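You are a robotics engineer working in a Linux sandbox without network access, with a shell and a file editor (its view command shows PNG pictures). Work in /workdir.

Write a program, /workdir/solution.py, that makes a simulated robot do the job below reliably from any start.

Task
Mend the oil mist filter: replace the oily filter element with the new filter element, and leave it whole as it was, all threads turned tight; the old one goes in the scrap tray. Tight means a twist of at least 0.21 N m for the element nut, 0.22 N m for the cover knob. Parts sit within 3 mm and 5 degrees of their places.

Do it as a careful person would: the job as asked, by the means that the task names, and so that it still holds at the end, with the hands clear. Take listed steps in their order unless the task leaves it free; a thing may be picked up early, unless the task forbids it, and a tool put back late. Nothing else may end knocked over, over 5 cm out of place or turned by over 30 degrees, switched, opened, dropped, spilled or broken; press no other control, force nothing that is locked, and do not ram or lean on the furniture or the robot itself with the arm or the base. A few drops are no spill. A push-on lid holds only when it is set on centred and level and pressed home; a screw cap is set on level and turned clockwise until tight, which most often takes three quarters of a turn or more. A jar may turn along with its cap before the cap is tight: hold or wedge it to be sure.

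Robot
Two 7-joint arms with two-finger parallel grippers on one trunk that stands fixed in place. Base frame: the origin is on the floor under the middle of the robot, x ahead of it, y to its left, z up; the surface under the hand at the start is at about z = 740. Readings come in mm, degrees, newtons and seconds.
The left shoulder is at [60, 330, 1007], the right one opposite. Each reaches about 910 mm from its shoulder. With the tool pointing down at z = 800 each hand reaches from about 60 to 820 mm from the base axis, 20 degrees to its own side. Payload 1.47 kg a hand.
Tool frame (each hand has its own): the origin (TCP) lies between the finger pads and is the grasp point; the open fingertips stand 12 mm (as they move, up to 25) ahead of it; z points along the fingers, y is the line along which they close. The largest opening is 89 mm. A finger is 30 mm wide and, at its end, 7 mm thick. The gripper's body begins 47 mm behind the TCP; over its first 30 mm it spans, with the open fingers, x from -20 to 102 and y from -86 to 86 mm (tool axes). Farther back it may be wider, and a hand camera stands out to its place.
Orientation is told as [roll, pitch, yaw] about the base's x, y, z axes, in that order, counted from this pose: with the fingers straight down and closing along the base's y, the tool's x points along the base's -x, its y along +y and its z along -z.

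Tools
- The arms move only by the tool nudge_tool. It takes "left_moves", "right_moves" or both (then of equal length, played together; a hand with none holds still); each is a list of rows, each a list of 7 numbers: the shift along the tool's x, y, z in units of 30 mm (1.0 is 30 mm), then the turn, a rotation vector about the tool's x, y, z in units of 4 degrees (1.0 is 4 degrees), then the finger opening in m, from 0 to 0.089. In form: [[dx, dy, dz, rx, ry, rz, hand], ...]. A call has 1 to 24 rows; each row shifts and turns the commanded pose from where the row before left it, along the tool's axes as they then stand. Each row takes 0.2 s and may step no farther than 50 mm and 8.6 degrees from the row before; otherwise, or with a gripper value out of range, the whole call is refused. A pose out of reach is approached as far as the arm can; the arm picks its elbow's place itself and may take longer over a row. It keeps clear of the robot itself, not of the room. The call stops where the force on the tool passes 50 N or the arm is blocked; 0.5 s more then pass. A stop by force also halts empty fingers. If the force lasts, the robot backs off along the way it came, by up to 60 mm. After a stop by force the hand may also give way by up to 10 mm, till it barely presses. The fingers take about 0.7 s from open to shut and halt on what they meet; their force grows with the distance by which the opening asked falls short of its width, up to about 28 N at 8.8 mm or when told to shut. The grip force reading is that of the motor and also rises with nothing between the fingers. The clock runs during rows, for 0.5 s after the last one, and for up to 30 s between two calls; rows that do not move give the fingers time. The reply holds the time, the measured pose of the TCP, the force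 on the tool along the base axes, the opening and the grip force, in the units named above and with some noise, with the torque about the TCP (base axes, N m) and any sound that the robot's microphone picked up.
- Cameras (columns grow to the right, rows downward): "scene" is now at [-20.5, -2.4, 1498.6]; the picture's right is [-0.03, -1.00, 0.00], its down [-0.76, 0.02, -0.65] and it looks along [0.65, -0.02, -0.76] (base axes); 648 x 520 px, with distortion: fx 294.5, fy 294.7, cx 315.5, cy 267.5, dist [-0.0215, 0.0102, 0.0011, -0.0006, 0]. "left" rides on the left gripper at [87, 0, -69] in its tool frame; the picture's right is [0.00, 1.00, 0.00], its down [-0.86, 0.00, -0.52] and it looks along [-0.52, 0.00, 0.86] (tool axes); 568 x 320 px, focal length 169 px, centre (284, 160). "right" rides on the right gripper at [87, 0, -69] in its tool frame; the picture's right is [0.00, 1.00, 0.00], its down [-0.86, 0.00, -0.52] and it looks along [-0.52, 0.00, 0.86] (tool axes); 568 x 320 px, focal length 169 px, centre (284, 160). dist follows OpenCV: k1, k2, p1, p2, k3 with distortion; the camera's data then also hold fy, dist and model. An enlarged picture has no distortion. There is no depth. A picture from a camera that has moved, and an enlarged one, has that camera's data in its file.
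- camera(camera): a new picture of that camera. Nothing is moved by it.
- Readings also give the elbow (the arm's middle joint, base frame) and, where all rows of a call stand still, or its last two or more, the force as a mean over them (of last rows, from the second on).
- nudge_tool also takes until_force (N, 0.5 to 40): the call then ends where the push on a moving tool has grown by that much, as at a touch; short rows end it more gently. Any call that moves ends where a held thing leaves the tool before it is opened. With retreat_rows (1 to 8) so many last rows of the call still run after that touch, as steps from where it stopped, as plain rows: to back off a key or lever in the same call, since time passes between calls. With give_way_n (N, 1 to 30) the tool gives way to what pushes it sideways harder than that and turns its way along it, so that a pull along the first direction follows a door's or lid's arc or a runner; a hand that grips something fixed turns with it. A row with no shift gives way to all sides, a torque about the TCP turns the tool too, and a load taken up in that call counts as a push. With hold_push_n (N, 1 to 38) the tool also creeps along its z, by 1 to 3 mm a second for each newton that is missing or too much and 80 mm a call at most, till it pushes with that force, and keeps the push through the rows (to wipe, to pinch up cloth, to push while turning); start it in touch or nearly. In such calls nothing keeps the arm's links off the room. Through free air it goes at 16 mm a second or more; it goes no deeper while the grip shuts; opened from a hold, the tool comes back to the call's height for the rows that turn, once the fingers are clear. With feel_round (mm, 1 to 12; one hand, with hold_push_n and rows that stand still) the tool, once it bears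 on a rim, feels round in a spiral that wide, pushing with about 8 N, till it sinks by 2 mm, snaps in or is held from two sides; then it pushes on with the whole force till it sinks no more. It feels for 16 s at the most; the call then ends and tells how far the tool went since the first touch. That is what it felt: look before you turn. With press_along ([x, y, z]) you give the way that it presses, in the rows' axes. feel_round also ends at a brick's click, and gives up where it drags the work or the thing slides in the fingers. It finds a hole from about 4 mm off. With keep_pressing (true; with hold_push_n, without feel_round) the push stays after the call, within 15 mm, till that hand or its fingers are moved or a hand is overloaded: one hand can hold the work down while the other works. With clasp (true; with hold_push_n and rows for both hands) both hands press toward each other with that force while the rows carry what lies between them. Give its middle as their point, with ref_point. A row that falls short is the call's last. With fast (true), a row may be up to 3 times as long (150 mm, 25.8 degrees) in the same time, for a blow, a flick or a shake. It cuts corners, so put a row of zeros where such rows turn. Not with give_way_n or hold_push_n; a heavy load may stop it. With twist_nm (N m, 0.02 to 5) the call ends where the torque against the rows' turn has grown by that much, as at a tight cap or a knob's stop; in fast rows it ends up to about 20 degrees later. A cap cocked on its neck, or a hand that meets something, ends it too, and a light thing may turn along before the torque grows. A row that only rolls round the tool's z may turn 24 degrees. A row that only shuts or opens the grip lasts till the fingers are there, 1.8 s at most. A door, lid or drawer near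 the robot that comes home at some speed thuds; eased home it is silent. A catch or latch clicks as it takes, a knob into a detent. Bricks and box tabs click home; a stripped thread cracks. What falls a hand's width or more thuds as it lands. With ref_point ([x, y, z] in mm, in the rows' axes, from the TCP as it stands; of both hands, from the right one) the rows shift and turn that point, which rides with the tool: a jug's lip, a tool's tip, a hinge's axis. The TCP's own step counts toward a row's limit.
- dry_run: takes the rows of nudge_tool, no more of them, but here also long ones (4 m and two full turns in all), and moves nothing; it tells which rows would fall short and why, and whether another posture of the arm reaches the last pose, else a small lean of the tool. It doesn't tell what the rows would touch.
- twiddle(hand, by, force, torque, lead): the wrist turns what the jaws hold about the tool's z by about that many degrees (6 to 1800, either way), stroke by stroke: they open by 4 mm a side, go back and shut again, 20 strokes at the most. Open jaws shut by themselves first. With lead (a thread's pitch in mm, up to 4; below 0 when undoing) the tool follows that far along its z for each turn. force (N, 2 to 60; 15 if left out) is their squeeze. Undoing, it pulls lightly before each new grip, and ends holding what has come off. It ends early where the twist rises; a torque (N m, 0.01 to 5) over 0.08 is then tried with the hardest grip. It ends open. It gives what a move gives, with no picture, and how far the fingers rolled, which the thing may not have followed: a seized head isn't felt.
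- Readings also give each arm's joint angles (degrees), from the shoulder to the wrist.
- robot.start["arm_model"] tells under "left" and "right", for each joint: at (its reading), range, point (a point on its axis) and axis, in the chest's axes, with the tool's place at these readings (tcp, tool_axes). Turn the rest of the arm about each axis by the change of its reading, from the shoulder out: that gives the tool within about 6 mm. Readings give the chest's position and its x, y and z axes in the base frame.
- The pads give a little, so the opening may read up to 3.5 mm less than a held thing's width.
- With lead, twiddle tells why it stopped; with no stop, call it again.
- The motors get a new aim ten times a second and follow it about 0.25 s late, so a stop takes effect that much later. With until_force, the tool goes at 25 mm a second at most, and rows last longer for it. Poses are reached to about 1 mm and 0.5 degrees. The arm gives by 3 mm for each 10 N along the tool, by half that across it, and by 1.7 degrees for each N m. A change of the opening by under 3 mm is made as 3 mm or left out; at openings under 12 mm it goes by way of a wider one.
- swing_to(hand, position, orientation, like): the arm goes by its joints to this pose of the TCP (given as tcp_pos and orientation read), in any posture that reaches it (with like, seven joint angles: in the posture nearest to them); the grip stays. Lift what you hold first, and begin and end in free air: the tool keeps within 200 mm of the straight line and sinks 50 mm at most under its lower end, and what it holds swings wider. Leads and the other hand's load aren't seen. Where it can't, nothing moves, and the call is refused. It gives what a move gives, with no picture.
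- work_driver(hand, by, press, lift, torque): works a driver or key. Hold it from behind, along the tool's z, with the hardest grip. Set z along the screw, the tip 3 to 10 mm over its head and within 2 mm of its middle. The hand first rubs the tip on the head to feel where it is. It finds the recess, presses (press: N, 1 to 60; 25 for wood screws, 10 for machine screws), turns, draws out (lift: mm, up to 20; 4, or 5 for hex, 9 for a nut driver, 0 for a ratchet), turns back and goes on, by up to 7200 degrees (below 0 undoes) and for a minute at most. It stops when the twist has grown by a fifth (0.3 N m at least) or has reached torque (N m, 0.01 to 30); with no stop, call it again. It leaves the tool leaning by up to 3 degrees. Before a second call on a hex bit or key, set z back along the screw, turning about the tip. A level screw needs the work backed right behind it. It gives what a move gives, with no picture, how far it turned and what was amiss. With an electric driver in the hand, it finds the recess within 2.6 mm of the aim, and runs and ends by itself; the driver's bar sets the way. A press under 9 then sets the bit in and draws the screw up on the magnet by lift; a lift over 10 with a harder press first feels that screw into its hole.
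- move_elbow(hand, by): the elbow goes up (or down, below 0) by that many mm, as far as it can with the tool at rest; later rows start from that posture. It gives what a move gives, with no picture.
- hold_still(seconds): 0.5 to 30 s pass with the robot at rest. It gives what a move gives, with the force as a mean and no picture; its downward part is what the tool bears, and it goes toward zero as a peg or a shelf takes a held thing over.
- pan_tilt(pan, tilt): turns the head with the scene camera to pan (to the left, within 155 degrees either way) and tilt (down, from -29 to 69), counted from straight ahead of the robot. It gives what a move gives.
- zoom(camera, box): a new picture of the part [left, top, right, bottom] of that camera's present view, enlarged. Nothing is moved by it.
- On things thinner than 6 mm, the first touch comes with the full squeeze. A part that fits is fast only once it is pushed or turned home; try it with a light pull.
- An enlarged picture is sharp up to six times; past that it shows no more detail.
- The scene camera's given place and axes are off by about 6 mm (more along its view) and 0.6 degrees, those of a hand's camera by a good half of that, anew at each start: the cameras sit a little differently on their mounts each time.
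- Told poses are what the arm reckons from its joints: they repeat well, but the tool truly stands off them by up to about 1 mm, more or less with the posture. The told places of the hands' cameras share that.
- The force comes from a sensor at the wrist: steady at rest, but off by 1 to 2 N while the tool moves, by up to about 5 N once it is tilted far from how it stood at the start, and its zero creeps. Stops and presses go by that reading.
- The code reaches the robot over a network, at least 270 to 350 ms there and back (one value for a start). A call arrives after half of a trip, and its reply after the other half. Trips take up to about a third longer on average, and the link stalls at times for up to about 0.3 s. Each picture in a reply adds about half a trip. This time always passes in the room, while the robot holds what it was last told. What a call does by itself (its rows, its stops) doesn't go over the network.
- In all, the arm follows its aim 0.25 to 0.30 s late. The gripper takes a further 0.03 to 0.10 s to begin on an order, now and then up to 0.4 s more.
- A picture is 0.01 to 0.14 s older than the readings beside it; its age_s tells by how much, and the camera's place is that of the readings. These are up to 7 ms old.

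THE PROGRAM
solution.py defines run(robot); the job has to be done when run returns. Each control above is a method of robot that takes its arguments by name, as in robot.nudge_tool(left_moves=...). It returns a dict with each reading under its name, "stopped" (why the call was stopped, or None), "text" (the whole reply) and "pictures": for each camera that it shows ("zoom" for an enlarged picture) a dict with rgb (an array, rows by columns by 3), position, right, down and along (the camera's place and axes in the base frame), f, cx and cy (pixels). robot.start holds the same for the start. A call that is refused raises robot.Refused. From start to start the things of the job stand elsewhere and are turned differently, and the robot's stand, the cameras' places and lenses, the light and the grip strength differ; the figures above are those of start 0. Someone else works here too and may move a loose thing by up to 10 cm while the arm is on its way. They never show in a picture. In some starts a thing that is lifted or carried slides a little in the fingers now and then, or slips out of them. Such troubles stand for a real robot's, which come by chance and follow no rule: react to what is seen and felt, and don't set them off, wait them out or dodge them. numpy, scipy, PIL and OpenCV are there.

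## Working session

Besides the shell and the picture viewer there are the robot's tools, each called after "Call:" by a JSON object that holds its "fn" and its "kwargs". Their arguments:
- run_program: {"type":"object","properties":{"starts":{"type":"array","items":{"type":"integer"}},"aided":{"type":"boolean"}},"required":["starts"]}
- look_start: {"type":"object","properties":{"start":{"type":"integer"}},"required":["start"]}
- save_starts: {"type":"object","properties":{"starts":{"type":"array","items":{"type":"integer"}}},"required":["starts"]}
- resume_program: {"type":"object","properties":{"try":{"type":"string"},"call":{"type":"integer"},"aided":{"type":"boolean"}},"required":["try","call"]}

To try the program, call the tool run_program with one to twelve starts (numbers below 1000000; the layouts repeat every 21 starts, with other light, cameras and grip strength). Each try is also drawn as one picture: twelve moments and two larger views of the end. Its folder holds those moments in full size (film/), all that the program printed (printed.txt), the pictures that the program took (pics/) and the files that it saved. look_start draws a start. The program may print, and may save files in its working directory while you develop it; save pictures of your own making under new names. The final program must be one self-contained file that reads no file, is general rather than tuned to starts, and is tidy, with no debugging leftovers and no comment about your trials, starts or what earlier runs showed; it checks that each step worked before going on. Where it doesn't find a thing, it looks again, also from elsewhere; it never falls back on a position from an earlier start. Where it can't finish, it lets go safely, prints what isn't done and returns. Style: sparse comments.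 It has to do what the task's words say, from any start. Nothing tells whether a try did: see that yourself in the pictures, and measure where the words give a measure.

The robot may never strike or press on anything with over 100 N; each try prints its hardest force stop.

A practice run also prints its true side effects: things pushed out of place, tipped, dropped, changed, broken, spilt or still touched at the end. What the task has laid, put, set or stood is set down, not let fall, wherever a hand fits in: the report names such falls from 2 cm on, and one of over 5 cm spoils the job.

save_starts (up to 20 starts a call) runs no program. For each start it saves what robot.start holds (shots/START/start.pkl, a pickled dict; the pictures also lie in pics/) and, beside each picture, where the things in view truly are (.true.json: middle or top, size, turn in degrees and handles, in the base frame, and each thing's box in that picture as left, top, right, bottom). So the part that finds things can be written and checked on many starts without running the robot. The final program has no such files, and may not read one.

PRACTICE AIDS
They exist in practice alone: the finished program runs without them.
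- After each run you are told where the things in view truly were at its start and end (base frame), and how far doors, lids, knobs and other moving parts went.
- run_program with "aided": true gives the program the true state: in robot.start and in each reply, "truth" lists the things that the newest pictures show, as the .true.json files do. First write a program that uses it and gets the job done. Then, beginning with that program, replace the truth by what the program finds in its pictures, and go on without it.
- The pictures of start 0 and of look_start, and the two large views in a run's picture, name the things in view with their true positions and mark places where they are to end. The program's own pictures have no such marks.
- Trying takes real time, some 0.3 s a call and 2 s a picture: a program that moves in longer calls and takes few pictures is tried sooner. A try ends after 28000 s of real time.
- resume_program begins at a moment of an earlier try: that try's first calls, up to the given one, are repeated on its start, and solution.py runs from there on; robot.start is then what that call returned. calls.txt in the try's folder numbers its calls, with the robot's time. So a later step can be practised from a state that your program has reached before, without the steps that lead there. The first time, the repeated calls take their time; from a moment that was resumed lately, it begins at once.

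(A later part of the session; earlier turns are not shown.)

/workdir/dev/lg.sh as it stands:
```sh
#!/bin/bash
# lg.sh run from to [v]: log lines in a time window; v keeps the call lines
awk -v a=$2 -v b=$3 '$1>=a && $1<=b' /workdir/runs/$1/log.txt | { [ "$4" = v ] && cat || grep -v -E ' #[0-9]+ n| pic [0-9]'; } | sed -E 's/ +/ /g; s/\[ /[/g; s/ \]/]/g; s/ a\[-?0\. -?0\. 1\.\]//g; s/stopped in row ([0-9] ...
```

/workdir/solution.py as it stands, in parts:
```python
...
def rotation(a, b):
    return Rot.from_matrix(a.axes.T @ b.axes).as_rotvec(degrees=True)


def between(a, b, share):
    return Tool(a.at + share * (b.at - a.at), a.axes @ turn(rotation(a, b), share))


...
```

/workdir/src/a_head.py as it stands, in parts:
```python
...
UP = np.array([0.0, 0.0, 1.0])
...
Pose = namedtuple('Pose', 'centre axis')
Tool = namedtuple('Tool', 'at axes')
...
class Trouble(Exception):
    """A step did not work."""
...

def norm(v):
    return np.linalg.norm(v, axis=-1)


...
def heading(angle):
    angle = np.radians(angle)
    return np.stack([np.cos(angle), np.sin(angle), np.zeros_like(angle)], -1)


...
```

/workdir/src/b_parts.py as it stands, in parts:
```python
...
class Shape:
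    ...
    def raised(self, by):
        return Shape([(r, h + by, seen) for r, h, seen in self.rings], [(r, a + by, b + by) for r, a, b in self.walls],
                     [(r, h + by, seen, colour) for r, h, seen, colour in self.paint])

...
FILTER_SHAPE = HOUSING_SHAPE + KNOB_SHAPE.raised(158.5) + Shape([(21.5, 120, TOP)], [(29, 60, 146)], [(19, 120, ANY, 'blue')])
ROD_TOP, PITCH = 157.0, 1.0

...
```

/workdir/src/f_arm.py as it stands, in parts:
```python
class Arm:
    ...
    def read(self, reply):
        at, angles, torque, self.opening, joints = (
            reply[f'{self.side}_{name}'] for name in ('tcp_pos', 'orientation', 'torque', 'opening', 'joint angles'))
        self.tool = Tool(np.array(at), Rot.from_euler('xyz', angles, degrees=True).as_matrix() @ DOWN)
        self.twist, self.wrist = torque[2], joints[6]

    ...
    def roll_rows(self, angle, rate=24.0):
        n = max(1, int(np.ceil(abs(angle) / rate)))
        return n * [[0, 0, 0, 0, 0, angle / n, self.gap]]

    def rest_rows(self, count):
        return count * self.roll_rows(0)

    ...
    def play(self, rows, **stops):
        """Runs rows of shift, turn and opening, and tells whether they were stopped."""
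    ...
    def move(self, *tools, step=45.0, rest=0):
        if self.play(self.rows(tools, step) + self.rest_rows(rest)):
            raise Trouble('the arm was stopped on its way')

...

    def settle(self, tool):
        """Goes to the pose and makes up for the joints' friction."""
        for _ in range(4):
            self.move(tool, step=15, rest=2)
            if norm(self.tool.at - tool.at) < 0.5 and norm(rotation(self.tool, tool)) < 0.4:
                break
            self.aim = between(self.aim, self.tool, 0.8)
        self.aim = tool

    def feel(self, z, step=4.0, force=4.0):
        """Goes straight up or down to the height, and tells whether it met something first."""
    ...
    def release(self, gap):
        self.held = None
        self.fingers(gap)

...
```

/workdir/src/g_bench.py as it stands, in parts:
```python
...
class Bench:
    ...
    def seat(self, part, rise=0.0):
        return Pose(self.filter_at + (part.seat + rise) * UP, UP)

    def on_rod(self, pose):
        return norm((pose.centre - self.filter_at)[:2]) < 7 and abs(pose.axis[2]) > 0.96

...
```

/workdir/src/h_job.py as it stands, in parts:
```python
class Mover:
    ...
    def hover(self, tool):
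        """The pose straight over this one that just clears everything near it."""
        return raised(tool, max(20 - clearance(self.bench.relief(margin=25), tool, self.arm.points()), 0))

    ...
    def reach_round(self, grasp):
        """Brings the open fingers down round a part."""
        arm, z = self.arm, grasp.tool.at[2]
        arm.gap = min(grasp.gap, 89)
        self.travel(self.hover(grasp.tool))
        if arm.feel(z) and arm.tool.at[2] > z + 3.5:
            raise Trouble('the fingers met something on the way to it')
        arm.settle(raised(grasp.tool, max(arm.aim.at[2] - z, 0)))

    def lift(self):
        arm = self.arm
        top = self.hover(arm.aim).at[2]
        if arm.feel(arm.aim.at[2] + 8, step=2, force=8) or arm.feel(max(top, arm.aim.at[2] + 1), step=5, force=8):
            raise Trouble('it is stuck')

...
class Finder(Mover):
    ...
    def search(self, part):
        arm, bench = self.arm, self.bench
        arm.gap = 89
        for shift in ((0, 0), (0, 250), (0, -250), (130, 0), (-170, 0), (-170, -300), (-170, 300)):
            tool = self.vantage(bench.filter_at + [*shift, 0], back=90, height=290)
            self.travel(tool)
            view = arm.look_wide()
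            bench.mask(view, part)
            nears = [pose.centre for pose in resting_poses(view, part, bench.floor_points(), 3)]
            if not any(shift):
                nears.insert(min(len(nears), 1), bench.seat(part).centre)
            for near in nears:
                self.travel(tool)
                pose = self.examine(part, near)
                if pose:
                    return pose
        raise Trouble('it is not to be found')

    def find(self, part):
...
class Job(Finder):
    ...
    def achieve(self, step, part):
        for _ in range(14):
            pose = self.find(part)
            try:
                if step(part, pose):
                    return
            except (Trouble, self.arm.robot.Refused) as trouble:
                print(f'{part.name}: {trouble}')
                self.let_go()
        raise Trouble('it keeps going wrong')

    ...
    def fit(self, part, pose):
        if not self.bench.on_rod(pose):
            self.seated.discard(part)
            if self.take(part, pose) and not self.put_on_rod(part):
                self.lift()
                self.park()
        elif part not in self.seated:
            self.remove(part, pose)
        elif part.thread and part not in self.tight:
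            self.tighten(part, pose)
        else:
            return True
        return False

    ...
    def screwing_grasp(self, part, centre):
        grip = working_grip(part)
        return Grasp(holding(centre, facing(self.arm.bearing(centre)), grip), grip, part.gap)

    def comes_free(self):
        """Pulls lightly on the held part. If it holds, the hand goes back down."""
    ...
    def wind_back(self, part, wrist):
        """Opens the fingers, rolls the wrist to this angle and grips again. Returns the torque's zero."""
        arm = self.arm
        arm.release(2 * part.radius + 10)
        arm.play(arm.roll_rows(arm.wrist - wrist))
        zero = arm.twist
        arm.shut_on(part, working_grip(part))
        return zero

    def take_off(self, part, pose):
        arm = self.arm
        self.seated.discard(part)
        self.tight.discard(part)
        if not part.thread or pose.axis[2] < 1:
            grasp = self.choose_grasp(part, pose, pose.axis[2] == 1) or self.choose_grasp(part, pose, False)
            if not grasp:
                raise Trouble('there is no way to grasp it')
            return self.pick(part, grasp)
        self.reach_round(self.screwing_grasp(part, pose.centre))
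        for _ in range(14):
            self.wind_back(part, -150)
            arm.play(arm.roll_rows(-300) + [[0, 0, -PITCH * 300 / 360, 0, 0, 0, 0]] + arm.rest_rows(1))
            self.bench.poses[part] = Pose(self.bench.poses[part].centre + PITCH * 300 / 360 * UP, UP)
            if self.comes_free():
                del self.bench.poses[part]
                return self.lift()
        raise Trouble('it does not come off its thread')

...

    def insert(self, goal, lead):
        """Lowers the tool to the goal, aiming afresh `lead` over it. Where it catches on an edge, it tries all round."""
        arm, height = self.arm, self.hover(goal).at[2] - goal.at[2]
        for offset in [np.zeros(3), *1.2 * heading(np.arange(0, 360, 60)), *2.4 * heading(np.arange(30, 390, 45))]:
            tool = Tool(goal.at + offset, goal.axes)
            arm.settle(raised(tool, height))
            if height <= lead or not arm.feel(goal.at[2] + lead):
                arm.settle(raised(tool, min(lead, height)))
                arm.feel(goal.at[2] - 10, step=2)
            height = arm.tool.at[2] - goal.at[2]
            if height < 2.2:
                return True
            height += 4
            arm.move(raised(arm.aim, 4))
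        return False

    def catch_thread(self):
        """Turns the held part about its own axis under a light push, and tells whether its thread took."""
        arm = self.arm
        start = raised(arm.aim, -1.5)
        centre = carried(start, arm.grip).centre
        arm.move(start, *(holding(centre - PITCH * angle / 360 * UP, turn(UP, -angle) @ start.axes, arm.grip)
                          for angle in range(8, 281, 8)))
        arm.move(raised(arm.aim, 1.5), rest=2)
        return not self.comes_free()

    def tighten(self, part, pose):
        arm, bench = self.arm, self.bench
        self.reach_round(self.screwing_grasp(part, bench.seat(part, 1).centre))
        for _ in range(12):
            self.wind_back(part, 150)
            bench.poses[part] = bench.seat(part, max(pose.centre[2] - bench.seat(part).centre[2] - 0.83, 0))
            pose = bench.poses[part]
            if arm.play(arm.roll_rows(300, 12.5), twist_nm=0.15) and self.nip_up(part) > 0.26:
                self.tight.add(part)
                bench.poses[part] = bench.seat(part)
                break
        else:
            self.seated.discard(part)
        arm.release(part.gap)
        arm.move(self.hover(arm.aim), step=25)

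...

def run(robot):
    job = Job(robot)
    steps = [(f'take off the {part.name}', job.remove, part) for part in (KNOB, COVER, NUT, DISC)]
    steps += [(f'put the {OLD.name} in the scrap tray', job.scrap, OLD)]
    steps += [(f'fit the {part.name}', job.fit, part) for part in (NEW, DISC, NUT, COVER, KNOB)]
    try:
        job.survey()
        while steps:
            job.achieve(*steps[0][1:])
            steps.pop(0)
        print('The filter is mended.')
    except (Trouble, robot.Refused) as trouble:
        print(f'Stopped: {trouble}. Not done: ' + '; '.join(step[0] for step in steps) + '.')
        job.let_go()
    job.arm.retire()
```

```bash
cd /workdir && python3 - <<'EOF'
def sub(p,a,b):
    s=open(p).read();assert s.count(a)==1,(p,a,s.count(a));open(p,'w').write(s.replace(a,b))
sub('src/a_head.py','''def norm(v):''','''class Lost(Trouble):
    """A part is nowhere to be seen."""


def norm(v):''')
sub('src/f_arm.py','''        for _ in range(4):
            self.move(tool, step=15, rest=2)
            if norm(self.tool.at - tool.at) < 0.5 and norm(rotation(self.tool, tool)) < 0.4:
                break
            self.aim = between(self.aim, self.tool, 0.8)
        self.aim = tool''','''        for _ in range(4):
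            if norm((self.tool.at - tool.at) * [1, 1, 0.5]) < within and norm(rotation(self.tool, tool)) < within:
                break
            if norm(self.aim.at - tool.at) < 0.1:
                self.aim = between(self.aim, self.tool, 0.8)
            self.move(tool, step=15, rest=2)
        self.aim = tool''')
sub('src/f_arm.py','def settle(self, tool):','def settle(self, tool, within=0.5):')
sub('src/f_arm.py','''        at, angles, torque, self.opening, joints = (
            reply[f'{self.side}_{name}'] for name in ('tcp_pos', 'orientation', 'torque', 'opening', 'joint angles'))''','''        names = 'tcp_pos', 'orientation', 'wrist_force', 'torque', 'opening', 'joint angles'
        at, angles, force, torque, self.opening, joints = (reply[f'{self.side}_{name}'] for name in names)''')
sub('src/f_arm.py','self.twist, self.wrist = torque[2], joints[6]','self.force, self.twist, self.wrist = np.array(force), torque[2], joints[6]')
p='src/h_job.py'
sub(p,"        raise Trouble('it is not to be found')","        raise Lost('it is not to be found')")
sub(p,'''            pose = self.find(part)
            try:
                if step(part, pose):
                    return
            except (Trouble''','''            try:
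                if step(part, self.find(part)):
                    return
            except Lost:
                raise
            except (Trouble''')
sub(p,'''        arm.release(2 * part.radius + 10)
        arm.play(arm.roll_rows(arm.wrist - wrist))
''','''        arm.held, arm.gap = None, 2 * part.radius + 10
        arm.play(arm.rest_rows(1) + arm.roll_rows(arm.wrist - wrist))
''')
sub(p,'''        self.reach_round(self.screwing_grasp(part, pose.centre))
        for _ in range(14):
            self.wind_back(part, -150)
            arm.play(arm.roll_rows(-300) + [[0, 0, -PITCH * 300 / 360, 0, 0, 0, 0]] + arm.rest_rows(1))
            self.bench.poses[part] = Pose(self.bench.poses[part].centre + PITCH * 300 / 360 * UP, UP)
            if self.comes_free():
                del self.bench.poses[part]
                return self.lift()''','''        self.reach_round(self.screwing_grasp(part, pose.centre))
        for _ in range(14):
            self.wind_back(part, -150)
            arm.play(arm.roll_rows(-STROKE) + [[0, 0, -LEAD, 0, 0, 0, 0]] + arm.rest_rows(1))
            bench.poses[part] = bench.seat(part, min(bench.rise(part) + LEAD, part.thread))
            if bench.rise(part) > part.thread - 1.5 and self.comes_free():
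                del bench.poses[part]
                return self.lift()''')
sub(p,'''    def take_off(self, part, pose):
        arm = self.arm''','''    def take_off(self, part, pose):
        arm, bench = self.arm, self.bench''')
sub('src/g_bench.py','''    def on_rod(self, pose):''','''    def rise(self, part):
        return self.poses[part].centre[2] - self.seat(part).centre[2]

    def on_rod(self, pose):''')
sub('src/b_parts.py','ROD_TOP, PITCH = 157.0, 1.0','ROD_TOP, PITCH, STROKE = 157.0, 1.0, 300\nLEAD = PITCH * STROKE / 360')
s=open(p).read()
a=s.index('    def insert(self');b=s.index('    def catch_thread')
s=s[:a]+'''    def insert(self, goal, lead):
        """Lowers the tool to the goal, aiming afresh `lead` over it. Where it catches on an edge, it tries all round."""
        arm, height, hemmed = self.arm, self.hover(goal).at[2] - goal.at[2], 0
        zero = arm.force
        for offset in [np.zeros(3), *1.2 * heading(np.arange(0, 720, 144)), *2.4 * heading(np.arange(0, 1080, 135))]:
            tool = Tool(goal.at + offset, goal.axes)
            arm.move(raised(tool, height), rest=2)
            if norm((arm.force - zero)[:2]) > 3.5:
                hemmed += 1
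                if hemmed == 3:
                    break
                continue
            arm.settle(raised(tool, height))
            if height <= lead or not arm.feel(goal.at[2] + lead):
                arm.settle(raised(tool, min(lead, height)))
                arm.feel(goal.at[2] - 10, step=2)
            height = arm.tool.at[2] - goal.at[2]
            if height < 2.2:
                return True
            height += 3
            arm.move(raised(arm.aim, 3))
        arm.move(raised(goal, height))
        return False

'''+s[b:]
a=s.index('    def tighten(self');b=s.index('def run(robot)')
s=s[:a]+'''    def tighten(self, part):
        """Screws the part down. One that jams high on its thread, or never gets tight, has to be fitted anew."""
        arm, bench = self.arm, self.bench
        self.reach_round(self.screwing_grasp(part, bench.seat(part, 1).centre))
        for _ in range(13):
            self.wind_back(part, 150)
            stopped = arm.play(arm.roll_rows(STROKE, 12.5), twist_nm=0.15)
            bench.poses[part] = bench.seat(part, max(bench.rise(part) - LEAD, 0))
            if stopped and self.nip_up(part) > TIGHT:
                if bench.rise(part) < 2.5:
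                    self.tight.add(part)
                    bench.poses[part] = bench.seat(part)
                break
        if part not in self.tight:
            self.seated.discard(part)
        arm.release(part.gap)
        arm.move(self.hover(arm.aim), step=25)

    def nip_up(self, part):
        """Turns the part in small steps till it is well tight, and returns the highest twist felt at rest."""
        arm, peak = self.arm, 0.0
        zero = self.wind_back(part, arm.wrist + 90 if arm.wrist < -60 else arm.wrist + 15)
        for step in range(24):
            arm.play(arm.roll_rows(3) + arm.rest_rows(2))
            peak = max(peak, arm.twist - zero)
            if peak > 1.25 * TIGHT or step > 4 and peak < 0.08:
                break
        return peak


'''+s[b:]
s=s.replace("self.tighten(part, pose)","self.tighten(part)")
open(p,'w').write(s)
sub('src/b_parts.py','LEAD = PITCH * STROKE / 360','LEAD = PITCH * STROKE / 360\nTIGHT = 0.235')
sub(p,"        arm.settle(raised(grasp.tool, max(arm.aim.at[2] - z, 0)))","        arm.settle(raised(grasp.tool, max(arm.aim.at[2] - z, 0)), 0.7)")
EOF
./build.sh dev/wrap.py && python3 -c "import ast;ast.parse(open('solution.py').read())"
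```

```text
1496 lines
```

Call:
{"fn": "run_program", "kwargs": {"starts": [1,3,4,6,7,8,9,10,11,12,13,14], "aided": true}}

```text
start 1: the program ran to its end; ended at 911 s after 419 calls; force stops 0; side effects: none; picture: runs/011_start1/film.png
truly, at the start (base frame, mm): new filter element middle [732.0, 23.0, 780.0], turned -171.0 degrees; pressure disc middle [590.0, 180.0, 866.0], turned -90.0 degrees; filter cover middle [590.0, 180.0, 850.0], turned -90.0 degrees; element nut middle [590.0, 180.0, 878.0], turned -90.0 degrees; cover knob middle [590.0, 180.0, 908.0], turned -90.0 degrees; oily filter element middle [590.0, 180.0, 832.0], turned -90.0 degrees; scrap top [535.0, -90.0, 754.0], turned -90.0 degrees; scrap tray middle [535.0, -90.0, 767.0], turned -90.0 degrees
truly, at the end (base frame, mm): new filter element middle [590.0, 180.0, 832.0], turned -163.0 degrees; pressure disc middle [590.0, 180.0, 866.0], turned -94.0 degrees; filter cover middle [590.0, 180.0, 850.0], turned -90.0 degrees; element nut middle [589.0, 180.0, 878.0], turned 0.0 degrees; cover knob middle [589.0, 180.0, 908.0], turned 119.0 degrees; oily filter element middle [537.0, -89.0, 784.0], turned -115.0 degrees; scrap top [535.0, -90.0, 754.0], turned -90.0 degrees
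906 The filter is mended.

start 3: the program ran to its end; ended at 1828 s after 1021 calls; force stops 0; side effects: none; picture: runs/011_start3/film.png
truly, at the start (base frame, mm): new filter element middle [731.0, -13.0, 780.0], turned 150.0 degrees; pressure disc middle [590.0, 180.0, 866.0], turned -90.0 degrees; filter cover middle [590.0, 180.0, 850.0], turned -90.0 degrees; element nut middle [590.0, 180.0, 878.0], turned -90.0 degrees; cover knob middle [590.0, 180.0, 908.0], turned -90.0 degrees; oily filter element middle [590.0, 180.0, 832.0], turned -90.0 degrees; scrap top [535.0, -90.0, 754.0], turned -90.0 degrees; scrap tray middle [535.0, -90.0, 767.0], turned -90.0 degrees; mist filter housing middle [590.0, 180.0, 828.0], turned -90.0 degrees
truly, at the end (base frame, mm): new filter element middle [589.0, 217.0, 832.0], turned -175.0 degrees; pressure disc middle [590.0, 217.0, 866.0], turned -87.0 degrees; filter cover middle [589.0, 218.0, 850.0], turned -85.0 degrees; element nut middle [589.0, 217.0, 878.0], turned -5.0 degrees; cover knob middle [589.0, 217.0, 908.0], turned 114.0 degrees; oily filter element middle [532.0, -88.0, 784.0], turned -115.0 degrees; scrap top [534.0, -90.0, 754.0], turned -90.0 degrees
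587 new element: the fingers did not close on it
1823 The filter is mended.

start 4: the program ran to its end; ended at 951 s after 449 calls; force stops 0; side effects: none; picture: runs/011_start4/film.png
truly, at the start (base frame, mm): new filter element middle [808.0, -9.0, 780.0], turned 155.0 degrees; pressure disc middle [690.0, 130.0, 866.0], turned -90.0 degrees; filter cover middle [690.0, 130.0, 850.0], turned -90.0 degrees; element nut middle [690.0, 130.0, 878.0], turned -90.0 degrees; cover knob middle [690.0, 130.0, 908.0], turned -90.0 degrees; oily filter element middle [690.0, 130.0, 832.0], turned -90.0 degrees; scrap top [635.0, -140.0, 754.0], turned -90.0 degrees; scrap tray middle [635.0, -140.0, 767.0], turned -90.0 degrees
truly, at the end (base frame, mm): new filter element middle [690.0, 130.0, 832.0], turned 162.0 degrees; pressure disc middle [689.0, 130.0, 866.0], turned -90.0 degrees; filter cover middle [689.0, 131.0, 850.0], turned -90.0 degrees; element nut middle [690.0, 130.0, 878.0], turned 40.0 degrees; cover knob middle [690.0, 130.0, 908.0], turned 108.0 degrees; oily filter element middle [633.0, -138.0, 784.0], turned -112.0 degrees; scrap top [635.0, -140.0, 754.0], turned -90.0 degrees
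751 cover knob: the fingers did not close on it
946 The filter is mended.

start 6: the program ran to its end; ended at 879 s after 423 calls; force stops 0; side effects: none; picture: runs/011_start6/film.png
truly, at the start (base frame, mm): new filter element middle [679.0, 34.0, 780.0], turned -26.0 degrees; pressure disc middle [590.0, 180.0, 866.0], turned -90.0 degrees; filter cover middle [590.0, 180.0, 850.0], turned -90.0 degrees; element nut middle [590.0, 180.0, 878.0], turned -90.0 degrees; cover knob middle [590.0, 180.0, 908.0], turned -90.0 degrees; oily filter element middle [590.0, 180.0, 832.0], turned -90.0 degrees; scrap top [535.0, -90.0, 754.0], turned -90.0 degrees; scrap tray middle [535.0, -90.0, 767.0], turned -90.0 degrees
truly, at the end (base frame, mm): new filter element middle [590.0, 181.0, 832.0], turned -17.0 degrees; pressure disc middle [590.0, 181.0, 866.0], turned -91.0 degrees; filter cover middle [590.0, 180.0, 850.0], turned -90.0 degrees; element nut middle [590.0, 181.0, 878.0], turned 3.0 degrees; cover knob middle [590.0, 181.0, 908.0], turned 114.0 degrees; oily filter element middle [534.0, -89.0, 784.0], turned -116.0 degrees; scrap top [535.0, -90.0, 754.0], turned -90.0 degrees
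874 The filter is mended.

start 7: the program ran to its end; ended at 947 s after 447 calls; force stops 0; side effects: none; picture: runs/011_start7/film.png
truly, at the start (base frame, mm): new filter element middle [729.0, -124.0, 780.0], turned 20.0 degrees; pressure disc middle [590.0, 80.0, 866.0], turned -90.0 degrees; filter cover middle [590.0, 80.0, 850.0], turned -90.0 degrees; element nut middle [590.0, 80.0, 878.0], turned -90.0 degrees; cover knob middle [590.0, 80.0, 908.0], turned -90.0 degrees; oily filter element middle [590.0, 80.0, 832.0], turned -90.0 degrees; scrap top [539.0, -106.0, 754.0], turned -73.0 degrees; scrap tray middle [539.0, -106.0, 767.0], turned -73.0 degrees; mist filter housing middle [590.0, 80.0, 828.0], turned -90.0 degrees
truly, at the end (base frame, mm): new filter element middle [589.0, 80.0, 832.0], turned 29.0 degrees; pressure disc middle [589.0, 80.0, 866.0], turned -90.0 degrees; filter cover middle [590.0, 81.0, 850.0], turned -92.0 degrees; element nut middle [589.0, 81.0, 878.0], turned -103.0 degrees; cover knob middle [589.0, 81.0, 908.0], turned 113.0 degrees; oily filter element middle [537.0, -103.0, 784.0], turned -107.0 degrees; scrap top [539.0, -106.0, 754.0], turned -73.0 degrees
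522 element nut: the fingers did not close on it
942 The filter is mended.

start 8: the program ran to its end; ended at 880 s after 453 calls; force stops 0; side effects: none; picture: runs/011_start8/film.png
truly, at the start (base frame, mm): new filter element middle [815.0, -27.0, 780.0], turned 41.0 degrees; pressure disc middle [690.0, 180.0, 866.0], turned -90.0 degrees; filter cover middle [690.0, 180.0, 850.0], turned -90.0 degrees; element nut middle [690.0, 180.0, 878.0], turned -90.0 degrees; cover knob middle [690.0, 180.0, 908.0], turned -90.0 degrees; oily filter element middle [690.0, 180.0, 832.0], turned -90.0 degrees; scrap top [646.0, 16.0, 754.0], turned 25.0 degrees; mist filter housing middle [690.0, 180.0, 828.0], turned -90.0 degrees
truly, at the end (base frame, mm): new filter element middle [815.0, -26.0, 780.0], turned 41.0 degrees; pressure disc middle [690.0, 181.0, 866.0], turned -90.0 degrees; filter cover middle [639.0, 420.0, 798.0], turned -68.0 degrees; element nut middle [600.0, 520.0, 758.0], turned -59.0 degrees; cover knob middle [641.0, 319.0, 760.0], turned 18.0 degrees; oily filter element middle [690.0, 181.0, 832.0], turned -90.0 degrees; scrap top [646.0, 16.0, 754.0], turned 25.0 degrees
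300 element nut: it slipped out of the fingers
718 element nut: the fingers did not close on it
760 element nut: it slipped out of the fingers
873 Stopped: it keeps going wrong. Not done: take off the element nut; take off the pressure disc; put the oily element in the scrap tray; fit the new element; fit the pressure disc; fit the element nut; fit the filter cover; fit the cover knob.

start 9: the program ran to its end; ended at 940 s after 418 calls; force stops 0; side effects: none; picture: runs/011_start9/film.png
truly, at the start (base frame, mm): new filter element middle [725.0, -49.0, 780.0], turned 8.0 degrees; pressure disc middle [590.0, 80.0, 866.0], turned -90.0 degrees; filter cover middle [590.0, 80.0, 850.0], turned -90.0 degrees; element nut middle [590.0, 80.0, 878.0], turned -90.0 degrees; cover knob middle [590.0, 80.0, 908.0], turned -90.0 degrees; oily filter element middle [590.0, 80.0, 832.0], turned -90.0 degrees; scrap top [544.0, -102.0, 754.0], turned -176.0 degrees; mist filter housing middle [590.0, 80.0, 828.0], turned -90.0 degrees; scrap tray middle [544.0, -102.0, 767.0], turned -176.0 degrees; mist filter kit board middle [620.0, 80.0, 749.0], turned -90.0 degrees
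truly, at the end (base frame, mm): new filter element middle [590.0, 81.0, 832.0], turned 13.0 degrees; pressure disc middle [590.0, 81.0, 866.0], turned -90.0 degrees; filter cover middle [590.0, 81.0, 850.0], turned -89.0 degrees; element nut middle [590.0, 80.0, 878.0], turned -11.0 degrees; cover knob middle [590.0, 80.0, 908.0], turned 116.0 degrees; oily filter element middle [543.0, -99.0, 784.0], turned -106.0 degrees; scrap top [544.0, -102.0, 754.0], turned -176.0 degrees
934 The filter is mended.

start 10: the program ran to its end; ended at 975 s after 462 calls; force stops 0; side effects: none; picture: runs/011_start10/film.png
truly, at the start (base frame, mm): new filter element middle [691.0, -56.0, 780.0], turned -114.0 degrees; pressure disc middle [690.0, 80.0, 866.0], turned -90.0 degrees; filter cover middle [690.0, 80.0, 850.0], turned -90.0 degrees; element nut middle [690.0, 80.0, 878.0], turned -90.0 degrees; cover knob middle [690.0, 80.0, 908.0], turned -90.0 degrees; oily filter element middle [690.0, 80.0, 832.0], turned -90.0 degrees; scrap top [635.0, -190.0, 754.0], turned -90.0 degrees
truly, at the end (base frame, mm): new filter element middle [690.0, 81.0, 832.0], turned -89.0 degrees; pressure disc middle [690.0, 81.0, 866.0], turned 23.0 degrees; filter cover middle [690.0, 81.0, 850.0], turned -90.0 degrees; element nut middle [690.0, 81.0, 878.0], turned 39.0 degrees; cover knob middle [690.0, 81.0, 908.0], turned 119.0 degrees; oily filter element middle [635.0, -189.0, 784.0], turned -111.0 degrees; scrap top [635.0, -189.0, 754.0], turned -90.0 degrees
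299 element nut: it slipped out of the fingers
968 The filter is mended.

start 11: the program ran to its end; ended at 927 s after 433 calls; force stops 0; side effects: none; picture: runs/011_start11/film.png
truly, at the start (base frame, mm): new filter element middle [777.0, -41.0, 780.0], turned 18.0 degrees; pressure disc middle [640.0, 130.0, 866.0], turned -90.0 degrees; filter cover middle [640.0, 130.0, 850.0], turned -90.0 degrees; element nut middle [640.0, 130.0, 878.0], turned -90.0 degrees; cover knob middle [640.0, 130.0, 908.0], turned -90.0 degrees; oily filter element middle [640.0, 130.0, 832.0], turned -90.0 degrees; scrap top [585.0, -140.0, 754.0], turned -90.0 degrees; scrap tray middle [585.0, -140.0, 767.0], turned -90.0 degrees
truly, at the end (base frame, mm): new filter element middle [639.0, 130.0, 832.0], turned 26.0 degrees; pressure disc middle [639.0, 131.0, 866.0], turned -90.0 degrees; filter cover middle [639.0, 130.0, 850.0], turned -90.0 degrees; element nut middle [640.0, 130.0, 878.0], turned 111.0 degrees; cover knob middle [640.0, 130.0, 908.0], turned 120.0 degrees; oily filter element middle [584.0, -138.0, 784.0], turned -113.0 degrees; scrap top [585.0, -140.0, 754.0], turned -90.0 degrees
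923 The filter is mended.

start 12: the program ran to its end; ended at 495 s after 266 calls; force stops 0; side effects: none; picture: runs/011_start12/film.png
truly, at the start (base frame, mm): new filter element middle [776.0, -28.0, 780.0], turned 13.0 degrees; pressure disc middle [640.0, 130.0, 866.0], turned -90.0 degrees; filter cover middle [640.0, 130.0, 850.0], turned -90.0 degrees; element nut middle [640.0, 130.0, 878.0], turned -90.0 degrees; cover knob middle [640.0, 130.0, 908.0], turned -90.0 degrees; oily filter element middle [640.0, 130.0, 832.0], turned -90.0 degrees; scrap top [585.0, -140.0, 754.0], turned -90.0 degrees
truly, at the end (base frame, mm): new filter element middle [776.0, -28.0, 780.0], turned 13.0 degrees; pressure disc middle [640.0, 130.0, 866.0], turned -90.0 degrees; filter cover middle [561.0, 0.0, 798.0], turned -104.0 degrees; element nut middle [640.0, 130.0, 878.0], turned -90.0 degrees; cover knob middle [580.0, 259.0, 760.0], turned 20.0 degrees; oily filter element middle [640.0, 130.0, 832.0], turned -90.0 degrees; scrap top [585.0, -140.0, 754.0], turned -90.0 degrees; mist filter housing middle [640.0, 130.0, 828.0], turned -90.0 degrees
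226 element nut: the fingers did not close on it
247 element nut: the fingers did not close on it
267 element nut: the fingers did not close on it
286 element nut: the fingers did not close on it
308 element nut: the fingers did not close on it
327 element nut: the fingers did not close on it
347 element nut: the fingers did not close on it
366 element nut: the fingers did not close on it
386 element nut: the fingers did not close on it
405 element nut: the fingers did not close on it
424 element nut: the fingers did not close on it
444 element nut: the fingers did not close on it
464 element nut: the fingers did not close on it
484 element nut: the fingers did not close on it
487 Stopped: it keeps going wrong. Not done: take off the element nut; take off the pressure disc; put the oily element in the scrap tray; fit the new element; fit the pressure disc; fit the element nut; fit the filter cover; fit the cover knob.

start 13: the program ran to its end; ended at 900 s after 425 calls; force stops 0; side effects: none; picture: runs/011_start13/film.png
truly, at the start (base frame, mm): new filter element middle [845.0, 8.0, 780.0], turned 107.0 degrees; pressure disc middle [690.0, 180.0, 866.0], turned -90.0 degrees; filter cover middle [690.0, 180.0, 850.0], turned -90.0 degrees; element nut middle [690.0, 180.0, 878.0], turned -90.0 degrees; cover knob middle [690.0, 180.0, 908.0], turned -90.0 degrees; oily filter element middle [690.0, 180.0, 832.0], turned -90.0 degrees; scrap top [635.0, -90.0, 754.0], turned -90.0 degrees; scrap tray middle [635.0, -90.0, 767.0], turned -90.0 degrees
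truly, at the end (base frame, mm): new filter element middle [690.0, 180.0, 832.0], turned 116.0 degrees; pressure disc middle [690.0, 181.0, 866.0], turned -91.0 degrees; filter cover middle [690.0, 181.0, 850.0], turned -90.0 degrees; element nut middle [690.0, 181.0, 878.0], turned -1.0 degrees; cover knob middle [690.0, 181.0, 908.0], turned 107.0 degrees; oily filter element middle [636.0, -89.0, 784.0], turned -112.0 degrees; scrap top [635.0, -89.0, 754.0], turned -90.0 degrees
895 The filter is mended.

start 14: the program ran to its end; ended at 893 s after 419 calls; force stops 0; side effects: none; picture: runs/011_start14/film.png
truly, at the start (base frame, mm): new filter element middle [662.0, 0.0, 780.0], turned 12.0 degrees; pressure disc middle [640.0, 130.0, 866.0], turned -90.0 degrees; filter cover middle [640.0, 130.0, 850.0], turned -90.0 degrees; element nut middle [640.0, 130.0, 878.0], turned -90.0 degrees; cover knob middle [640.0, 130.0, 908.0], turned -90.0 degrees; oily filter element middle [640.0, 130.0, 832.0], turned -90.0 degrees; scrap top [585.0, -140.0, 754.0], turned -90.0 degrees; scrap tray middle [585.0, -140.0, 767.0], turned -90.0 degrees
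truly, at the end (base frame, mm): new filter element middle [640.0, 131.0, 832.0], turned 111.0 degrees; pressure disc middle [639.0, 130.0, 866.0], turned -90.0 degrees; filter cover middle [640.0, 130.0, 850.0], turned -90.0 degrees; element nut middle [640.0, 130.0, 878.0], turned 36.0 degrees; cover knob middle [640.0, 130.0, 908.0], turned 113.0 degrees; oily filter element middle [585.0, -138.0, 784.0], turned -112.0 degrees; scrap top [585.0, -140.0, 754.0], turned -90.0 degrees
888 The filter is mended.
```

```bash
cd /workdir && W=190 dev/lg.sh 011_start12 200 250 v | head -70
```

```text
 200.0 #88 n9 [560.4, 0.6, 826.8] [0.0, 45.0, 146.9] f [0.6 0.4 0.9] tq -0.07 op 57.6 q7 59.9 STOP3 uf
 200.0 = feel 806.77 -> True at [560.4 0.6 826.8] f[0.6 0.4 0.9]
 201.5 #89 n1 [560.4, 0.5, 826.8] [0.0, 45.0, 146.9] f [0.7 0.2 0.4] tq -0.07 op 84.0 q7 59.9
 203.1 #90 n3 [560.3, 0.3, 887.2] [0.0, 45.0, 146.9] f [0.6 0.1 -0.1] tq -0.05 op 84.0 q7 65.0
 203.1 < put_down -> True
 203.1 > find filter cover
 203.1 > confirm filter cover P[560. 0. 798.]
 203.1 = choose_grasp filter cover P[560. 0. 798.] True -> G(T[560. 0. 828.] b-33 t45 [-21.2 -0. 21.2] p45 gap84) TRUE [562.0, 0.0, 820.0] yaw-104.0 tilt0 @191.8
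 205.2 #92 n3 [561.3, -1.1, 887.2] [0.0, 45.0, 146.9] f [0.9 0.3 0.1] tq -0.08 op 84.0 q7 65.5
 205.2 pic 12
 205.2 score 0.50 P[561.4 -0.2 798.]
 205.2 < confirm -> P[561.4 -0.2 798.] TRUE [561.0, 0.0, 798.0] yaw-104.0 tilt0 @205.2
 205.2 < find -> P[561.4 -0.2 798.] TRUE [561.0, 0.0, 798.0] yaw-104.0 tilt0 @205.2
 205.2 = choose_grasp filter cover P[561.4 -0.2 798.] True -> G(T[561.4 -0.2 828.] b-33 t45 [-21.2 -0. 21.2] p45 gap84) TRUE [561.0, 0.0, 798.0] yaw-104.0 tilt0 @205.2
 205.2 > achieve . element nut
 205.2 > find element nut
 205.2 > confirm element nut P[639.6 130.7 877.3]
 205.2 > locate_filter 
 209.5 #95 n8 [566.9, 155.3, 919.9] [-0.1, 0.0, 161.4] f [0.1 -0.3 0.] tq 0.0 op 84.0 q7 157.0
 209.5 pic 13
 209.5 score 0.64 P[639.4 130.6 749.3]
 209.5 < locate_filter -> . [639.45 130.61 749.33] TRUE [640.0, 130.0, 828.0]
 209.5 score 0.65 P[639.4 130.6 877.3]
 209.5 < confirm -> P[639.4 130.6 877.3] TRUE [640.0, 130.0, 878.0] yaw-90.0 tilt0 @209.5
 209.5 < find -> P[639.4 130.6 877.3] TRUE [640.0, 130.0, 878.0] yaw-90.0 tilt0 @209.5
 209.5 > take_off element nut P[639.4 130.6 877.3]
 209.5 > reach_round G(T[639.4 130.6 897.] b-19 t0 [-0. -0. 19.7] p0 gap44)
 212.1 #97 n4 [576.7, 152.2, 946.9] [0.1, 0.0, 161.5] f [-0.1 0. 0.2] tq -0.01 op 44.0 q7 169.3
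 215.7 #98 n13 [576.1, 151.8, 897.8] [0.1, -0.1, 161.5] f [0.1 0.1 0.1] tq 0.0 op 44.0 q7 164.7
 215.7 = feel 897.03 -> False at [576.1 151.8 897.8] f[0.1 0.1 0.1]
 217.0 #99 n7 [589.2, 148.3, 898.4] [-0.1, 0.3, 161.5] f [0.3 0. -0.2] tq -0.01 op 44.0 q7 169.4
 218.2 #100 n6 [590.2, 147.7, 898.7] [-0.1, 0.5, 161.7] f [0.3 0.1 0.2] tq 0.0 op 44.0 q7 170.2
 219.3 #101 n6 [590.7, 147.8, 898.6] [0.0, 0.6, 161.7] f [0.3 -0.1 0.3] tq 0.0 op 44.0 q7 170.4
 220.6 #102 n6 [590.6, 147.9, 898.5] [0.0, 0.5, 161.7] f [0.3 0. 0.2] tq 0.0 op 44.0 q7 170.9
 220.6 = settle T[639.4 130.6 897.] b-19 t0 0.70  at [590.6 147.9 898.5] f[0.3 0. 0.2]
 224.8 #103 n15 [590.2, 148.0, 898.3] [0.4, 0.6, -159.2] f [0.3 -0.1 0.2] tq -0.01 op 38.0 q7 -144.1
 226.3 #104 n1 [590.2, 148.1, 898.3] [0.4, 0.6, -159.1] f [0.2 0.1 0.2] tq -0.01 op 0.0 q7 -144.0
 226.3 PRINT element nut: the fingers did not close on it
 226.3 > let_go 
 228.1 #105 n1 [590.2, 148.1, 898.3] [0.4, 0.6, -159.1] f [0.2 0.1 0.2] tq -0.01 op 60.0 q7 -144.0
 229.4 #106 n4 [589.4, 148.6, 909.3] [0.6, 0.8, -158.6] f [0.2 0.2 0.] tq -0.01 op 60.0 q7 -143.3
 229.4 > find element nut
 229.4 > confirm element nut P[639.4 130.6 877.3]
 229.4 > locate_filter 
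 231.6 #107 n7 [569.4, 151.5, 944.6] [-0.2, 0.2, 167.3] f [0. -0.3 0.4] tq -0.01 op 60.0 q7 -176.4
 231.6 pic 14
 231.6 score 0.64 P[639.4 130.8 749.3]
 231.6 < locate_filter -> . [639.4 130.77 749.33] TRUE [640.0, 130.0, 828.0]
 231.6 score 0.66 P[639.4 130.8 877.3]
 231.6 < confirm -> P[639.4 130.8 877.3] TRUE [640.0, 130.0, 878.0] yaw-90.0 tilt0 @231.6
 231.6 < find -> P[639.4 130.8 877.3] TRUE [640.0, 130.0, 878.0] yaw-90.0 tilt0 @231.6
 231.6 > take_off element nut P[639.4 130.8 877.3]
 231.6 > reach_round G(T[639.4 130.8 897.] b-19 t0 [-0. -0. 19.7] p0 gap44)
 234.1 #109 n4 [575.9, 151.3, 944.5] [-0.2, 0.2, 167.5] f [0.3 0.2 0.2] tq -0.01 op 44.0 q7 -176.0
 238.2 #110 n12 [576.0, 150.4, 896.5] [-0.2, 0.2, 167.4] f [0. 0.1 0.1] tq -0.01 op 44.0 q7 -176.4
 238.2 = feel 897.03 -> False at [576. 150.4 896.5] f[0. 0.1 0.1]
 240.6 #111 n7 [587.0, 146.0, 896.4] [-0.2, 0.3, 166.4] f [-0.1 0.2 0.1] tq -0.01 op 44.0 q7 -175.3
 241.7 #112 n6 [587.0, 146.1, 896.3] [-0.2, 0.3, 166.4] f [-0.1 0.2 0.] tq -0.01 op 44.0 q7 -175.3
 242.8 #113 n6 [587.0, 146.1, 896.3] [-0.2, 0.3, 166.4] f [-0.1 0.1 0.] tq -0.01 op 44.0 q7 -175.3
 243.9 #114 n6 [587.0, 146.1, 896.3] [-0.2, 0.3, 166.4] f [0. 0.2 0.] tq -0.01 op 44.0 q7 -175.3
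 243.9 = settle T[639.4 130.8 897.] b-19 t0 0.70  at [587. 146.1 896.3] f[0. 0.2 0.]
 245.7 #115 n3 [587.0, 146.0, 896.9] [0.0, 0.2, -168.3] f [0.3 0. 0.2] tq 0.0 op 38.0 q7 -152.8
 247.3 #116 n1 [587.2, 145.8, 896.8] [0.1, 0.2, -168.3] f [0.1 0. 0.1] tq -0.01 op 0.0 q7 -152.9
 247.3 PRINT element nut: the fingers did not close on it
 247.3 > let_go 
 249.0 #117 n1 [587.2, 145.8, 896.8] [0.1, 0.2, -168.3] f [0.1 0. 0.] tq -0.01 op 60.0 q7 -152.9
```

```bash
cd /workdir && W=190 dev/lg.sh 011_start8 285 480 | grep -v -E 'score|choose_grasp|> (find|confirm|locate)|< (find|locate)' | head -90
```

```text
 289.8 = comes_free -> True
 289.8 > lift 
 291.6 = feel 915.44 -> False at [689.2 181.6 915.4] f[0.1 0.6 -0.9]
 294.0 = feel 954.70 -> False at [688.9 181.5 954.6] f[-0.4 0.9 -0.9]
 294.0 > park 
 294.0 > put_down [..] [..]
 294.0 = choose_place [..] [..] -> ([600. 520. 750.] 19.38)
 299.7 PRINT element nut: it slipped out of the fingers
 299.7 > let_go 
 303.3 > search element nut
 306.6 = resting_poses . element nut [..] 3 -> (P[630. 558. 758.] a[-0. -0. -1.] P[634. 570. 748.] a[-0. -0. -1.] P[626. 542. 764.] a[0.94 0.34 0.]) TRUE [632.0, 559.0, 758.0] yaw-47.0 tilt1
 310.9 > examine element nut [630. 558. 758.]
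 310.9 = any_pose (.) element nut [630. 558. 758.] 25 -> P[631.8 546.2 768.9] a[-0.02 -0.03 -1.] TRUE [632.0, 559.0, 758.0] yaw-47.0 tilt180 @310.9
 318.1 = any_pose (. . .) element nut [630. 558. 758.] 25 -> P[631.2 558.8 756.2] a[-0.02 -0. -1.] TRUE [632.0, 559.0, 758.0] yaw-47.0 tilt180 @318.1
 318.1 < examine -> P[631.2 558.8 758.] a[-0. -0. -1.] TRUE [632.0, 559.0, 758.0] yaw-47.0 tilt180 @318.1
 318.1 < search -> P[631.2 558.8 758.] a[-0. -0. -1.] TRUE [632.0, 559.0, 758.0] yaw-47.0 tilt180 @318.1
 318.1 > stand_up element nut P[631.2 558.8 758.] a[-0. -0. -1.]
 318.1 > pick element nut G(T[637.2 561.1 780.4] b22 t15 [-12. 0. 20.] p-165 gap44)
 318.1 > reach_round G(T[637.2 561.1 780.4] b22 t15 [-12. 0. 20.] p-165 gap44)
 328.2 = feel 813.11 -> False at [637.2 561.2 812.7] f[-0.4 0.6 -0.4]
 330.8 = feel 780.42 -> False at [637.7 561.4 780.4] f[0.1 0.4 0.1]
 330.8 = settle T[637.2 561.1 780.4] b22 t15 0.70  at [637.7 561.4 780.4] f[0.1 0.4 0.1]
 332.1 > lift 
 333.8 = feel 788.42 -> False at [637.7 561.2 787.8] f[-0.1 0.3 -0.8]
 335.3 = feel 800.42 -> False at [637.5 561.5 800.3] f[-0.4 0.7 -1.1]
 335.3 > park 
 335.3 > put_down [..] [..]
 335.3 = choose_place [..] [..] -> ([600. 520. 750.] 19.38)
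 341.0 = feel 842.26 -> False at [606.6 522.1 842.3] f[-0.4 0.2 -1.]
 341.0 = measure_grip  grip[-12.47 0. 20.93] p-165.0 world P[600.3 519.7 819.1] a[-0. -0. -1.] TRUE [601.0, 520.0, 820.0] yaw-50.0 tilt180 @341.0
 346.5 = feel 789.44 -> False at [607.1 522. 790.1] f[-0.1 0.7 -0.8]
 350.1 = feel 761.44 -> True at [607.1 522.4 780.7] f[-0.1 0.7 0.4]
 352.9 < put_down -> True
 354.8 > examine element nut [600. 520. 758.]
 354.8 = any_pose (.) element nut [600. 520. 758.] 25 -> P[601.5 519.8 759.2] a[0.07 -0.03 -1.] TRUE [601.0, 520.0, 758.0] yaw-50.0 tilt180 @354.8
 360.8 = any_pose (. . .) element nut [600. 520. 758.] 25 -> P[601.1 520. 756.5] a[0.01 -0. -1.] TRUE [601.0, 520.0, 758.0] yaw-50.0 tilt180 @360.8
 360.8 < examine -> P[601.1 520. 758.] a[-0. -0. -1.] TRUE [601.0, 520.0, 758.0] yaw-50.0 tilt180 @360.8
 360.8 < confirm -> P[601.1 520. 758.] a[-0. -0. -1.] TRUE [601.0, 520.0, 758.0] yaw-50.0 tilt180 @360.8
 360.8 > stand_up element nut P[601.1 520. 758.] a[-0. -0. -1.]
 360.8 > pick element nut G(T[607.1 522.1 780.4] b19 t15 [-12. 0. 20.] p-165 gap44)
 360.8 > reach_round G(T[607.1 522.1 780.4] b19 t15 [-12. 0. 20.] p-165 gap44)
 368.3 = feel 855.01 -> False at [607.8 522.1 854.5] f[-0.2 0.7 -0.1]
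 373.0 = feel 780.42 -> False at [608.2 523.1 780.2] f[-0.2 0.4 0.]
 375.9 = settle T[607.1 522.1 780.4] b19 t15 0.70  at [607.7 522.3 780.8] f[-0.2 0.6 -0.2]
 377.4 > lift 
 379.1 = feel 788.42 -> False at [607.3 521.8 788.5] f[-0.1 0.4 -0.9]
 382.2 = feel 842.26 -> False at [607.7 521.8 842.6] f[-0.3 0.5 -0.8]
 382.2 > park 
 382.2 > put_down [..] [..]
 382.2 = choose_place [..] [..] -> ([600. 520. 750.] 19.38)
 384.8 = measure_grip  grip[-12.48 0. 20.94] p-165.0 world P[600.3 519.6 818.7] a[-0.01 0. -1.] TRUE [601.0, 520.0, 820.0] yaw-50.0 tilt180 @384.8
 390.1 = feel 789.45 -> False at [607.3 522. 789.6] f[0. 0.1 -0.9]
 393.7 = feel 761.45 -> True at [607.5 522.6 780.7] f[-0.1 0.3 -0.2]
 396.4 < put_down -> True
 398.4 > examine element nut [600. 520. 758.]
 398.4 = any_pose (.) element nut [600. 520. 758.] 25 -> P[601.3 520.3 756.4] a[0.04 -0.03 -1.] TRUE [601.0, 521.0, 758.0] yaw-50.0 tilt180 @398.4
 404.4 = any_pose (. . .) element nut [600. 520. 758.] 25 -> P[601.1 520.4 755.3] a[0.01 -0.02 -1.] TRUE [601.0, 521.0, 758.0] yaw-50.0 tilt180 @404.4
 404.4 < examine -> P[601.1 520.4 758.] a[-0. -0. -1.] TRUE [601.0, 521.0, 758.0] yaw-50.0 tilt180 @404.4
 404.4 < confirm -> P[601.1 520.4 758.] a[-0. -0. -1.] TRUE [601.0, 521.0, 758.0] yaw-50.0 tilt180 @404.4
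 404.4 > stand_up element nut P[601.1 520.4 758.] a[-0. -0. -1.]
 404.4 > pick element nut G(T[607.2 522.5 780.4] b19 t15 [-12. 0. 20.] p-165 gap44)
 404.4 > reach_round G(T[607.2 522.5 780.4] b19 t15 [-12. 0. 20.] p-165 gap44)
 412.3 = feel 855.01 -> False at [608.6 522.3 855.3] f[-0.2 0.3 -0.2]
 417.0 = feel 780.42 -> False at [608.7 522.5 780.1] f[-0.2 0.4 -0.2]
 419.9 = settle T[607.2 522.5 780.4] b19 t15 0.70  at [606.8 522.7 780.3] f[0.1 0.7 -0.1]
 421.4 > lift 
 423.1 = feel 788.42 -> False at [606.7 522.4 788.1] f[-0.3 0.5 -0.9]
 426.2 = feel 842.26 -> False at [607.4 522.6 841.9] f[0.1 0.4 -0.7]
 426.2 > park 
 426.2 > put_down [..] [..]
 426.2 = choose_place [..] [..] -> ([600. 520. 750.] 19.38)
 428.9 = measure_grip  grip[-12.29 0. 20.99] p-165.0 world P[600.3 520.2 818.9] a[0.01 -0.01 -1.] TRUE [601.0, 520.0, 820.0] yaw-50.0 tilt180 @428.9
 434.2 = feel 789.45 -> False at [606.7 522.4 789.6] f[-0.1 0.5 -1.]
 437.7 = feel 761.45 -> True at [607. 522.1 780.4] f[-0.6 0.3 0.1]
 440.6 < put_down -> True
 442.5 > examine element nut [600. 520. 758.]
 442.5 = any_pose (.) element nut [600. 520. 758.] 25 -> P[601.3 519.5 757.] a[0.04 -0.04 -1.] TRUE [602.0, 520.0, 758.0] yaw-50.0 tilt180 @442.5
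 448.4 = any_pose (. . .) element nut [600. 520. 758.] 25 -> P[601.4 519.8 756.3] a[0.06 0.02 -1.] TRUE [602.0, 520.0, 758.0] yaw-50.0 tilt180 @448.4
 448.4 < examine -> P[601.4 519.8 758.] a[-0. -0. -1.] TRUE [602.0, 520.0, 758.0] yaw-50.0 tilt180 @448.4
 448.4 < confirm -> P[601.4 519.8 758.] a[-0. -0. -1.] TRUE [602.0, 520.0, 758.0] yaw-50.0 tilt180 @448.4
 448.4 > stand_up element nut P[601.4 519.8 758.] a[-0. -0. -1.]
 448.4 > pick element nut G(T[607.4 521.9 780.4] b19 t15 [-12. 0. 20.] p-165 gap44)
 448.4 > reach_round G(T[607.4 521.9 780.4] b19 t15 [-12. 0. 20.] p-165 gap44)
 456.1 = feel 855.01 -> False at [608.6 522.6 854.1] f[-0.6 0.5 -0.1]
 460.7 = feel 780.42 -> False at [608.7 522. 779.4] f[-0.4 0.2 -0.1]
 462.2 = settle T[607.4 521.9 780.4] b19 t15 0.70  at [607.7 521.9 780.7] f[-0.4 0.5 0.]
 463.5 > lift 
 465.3 = feel 788.42 -> False at [607.6 521.9 788.8] f[-0.2 0.3 -0.7]
 468.4 = feel 842.26 -> False at [607.7 522.7 842.4] f[-0.2 0.4 -1.]
 468.4 > park 
```

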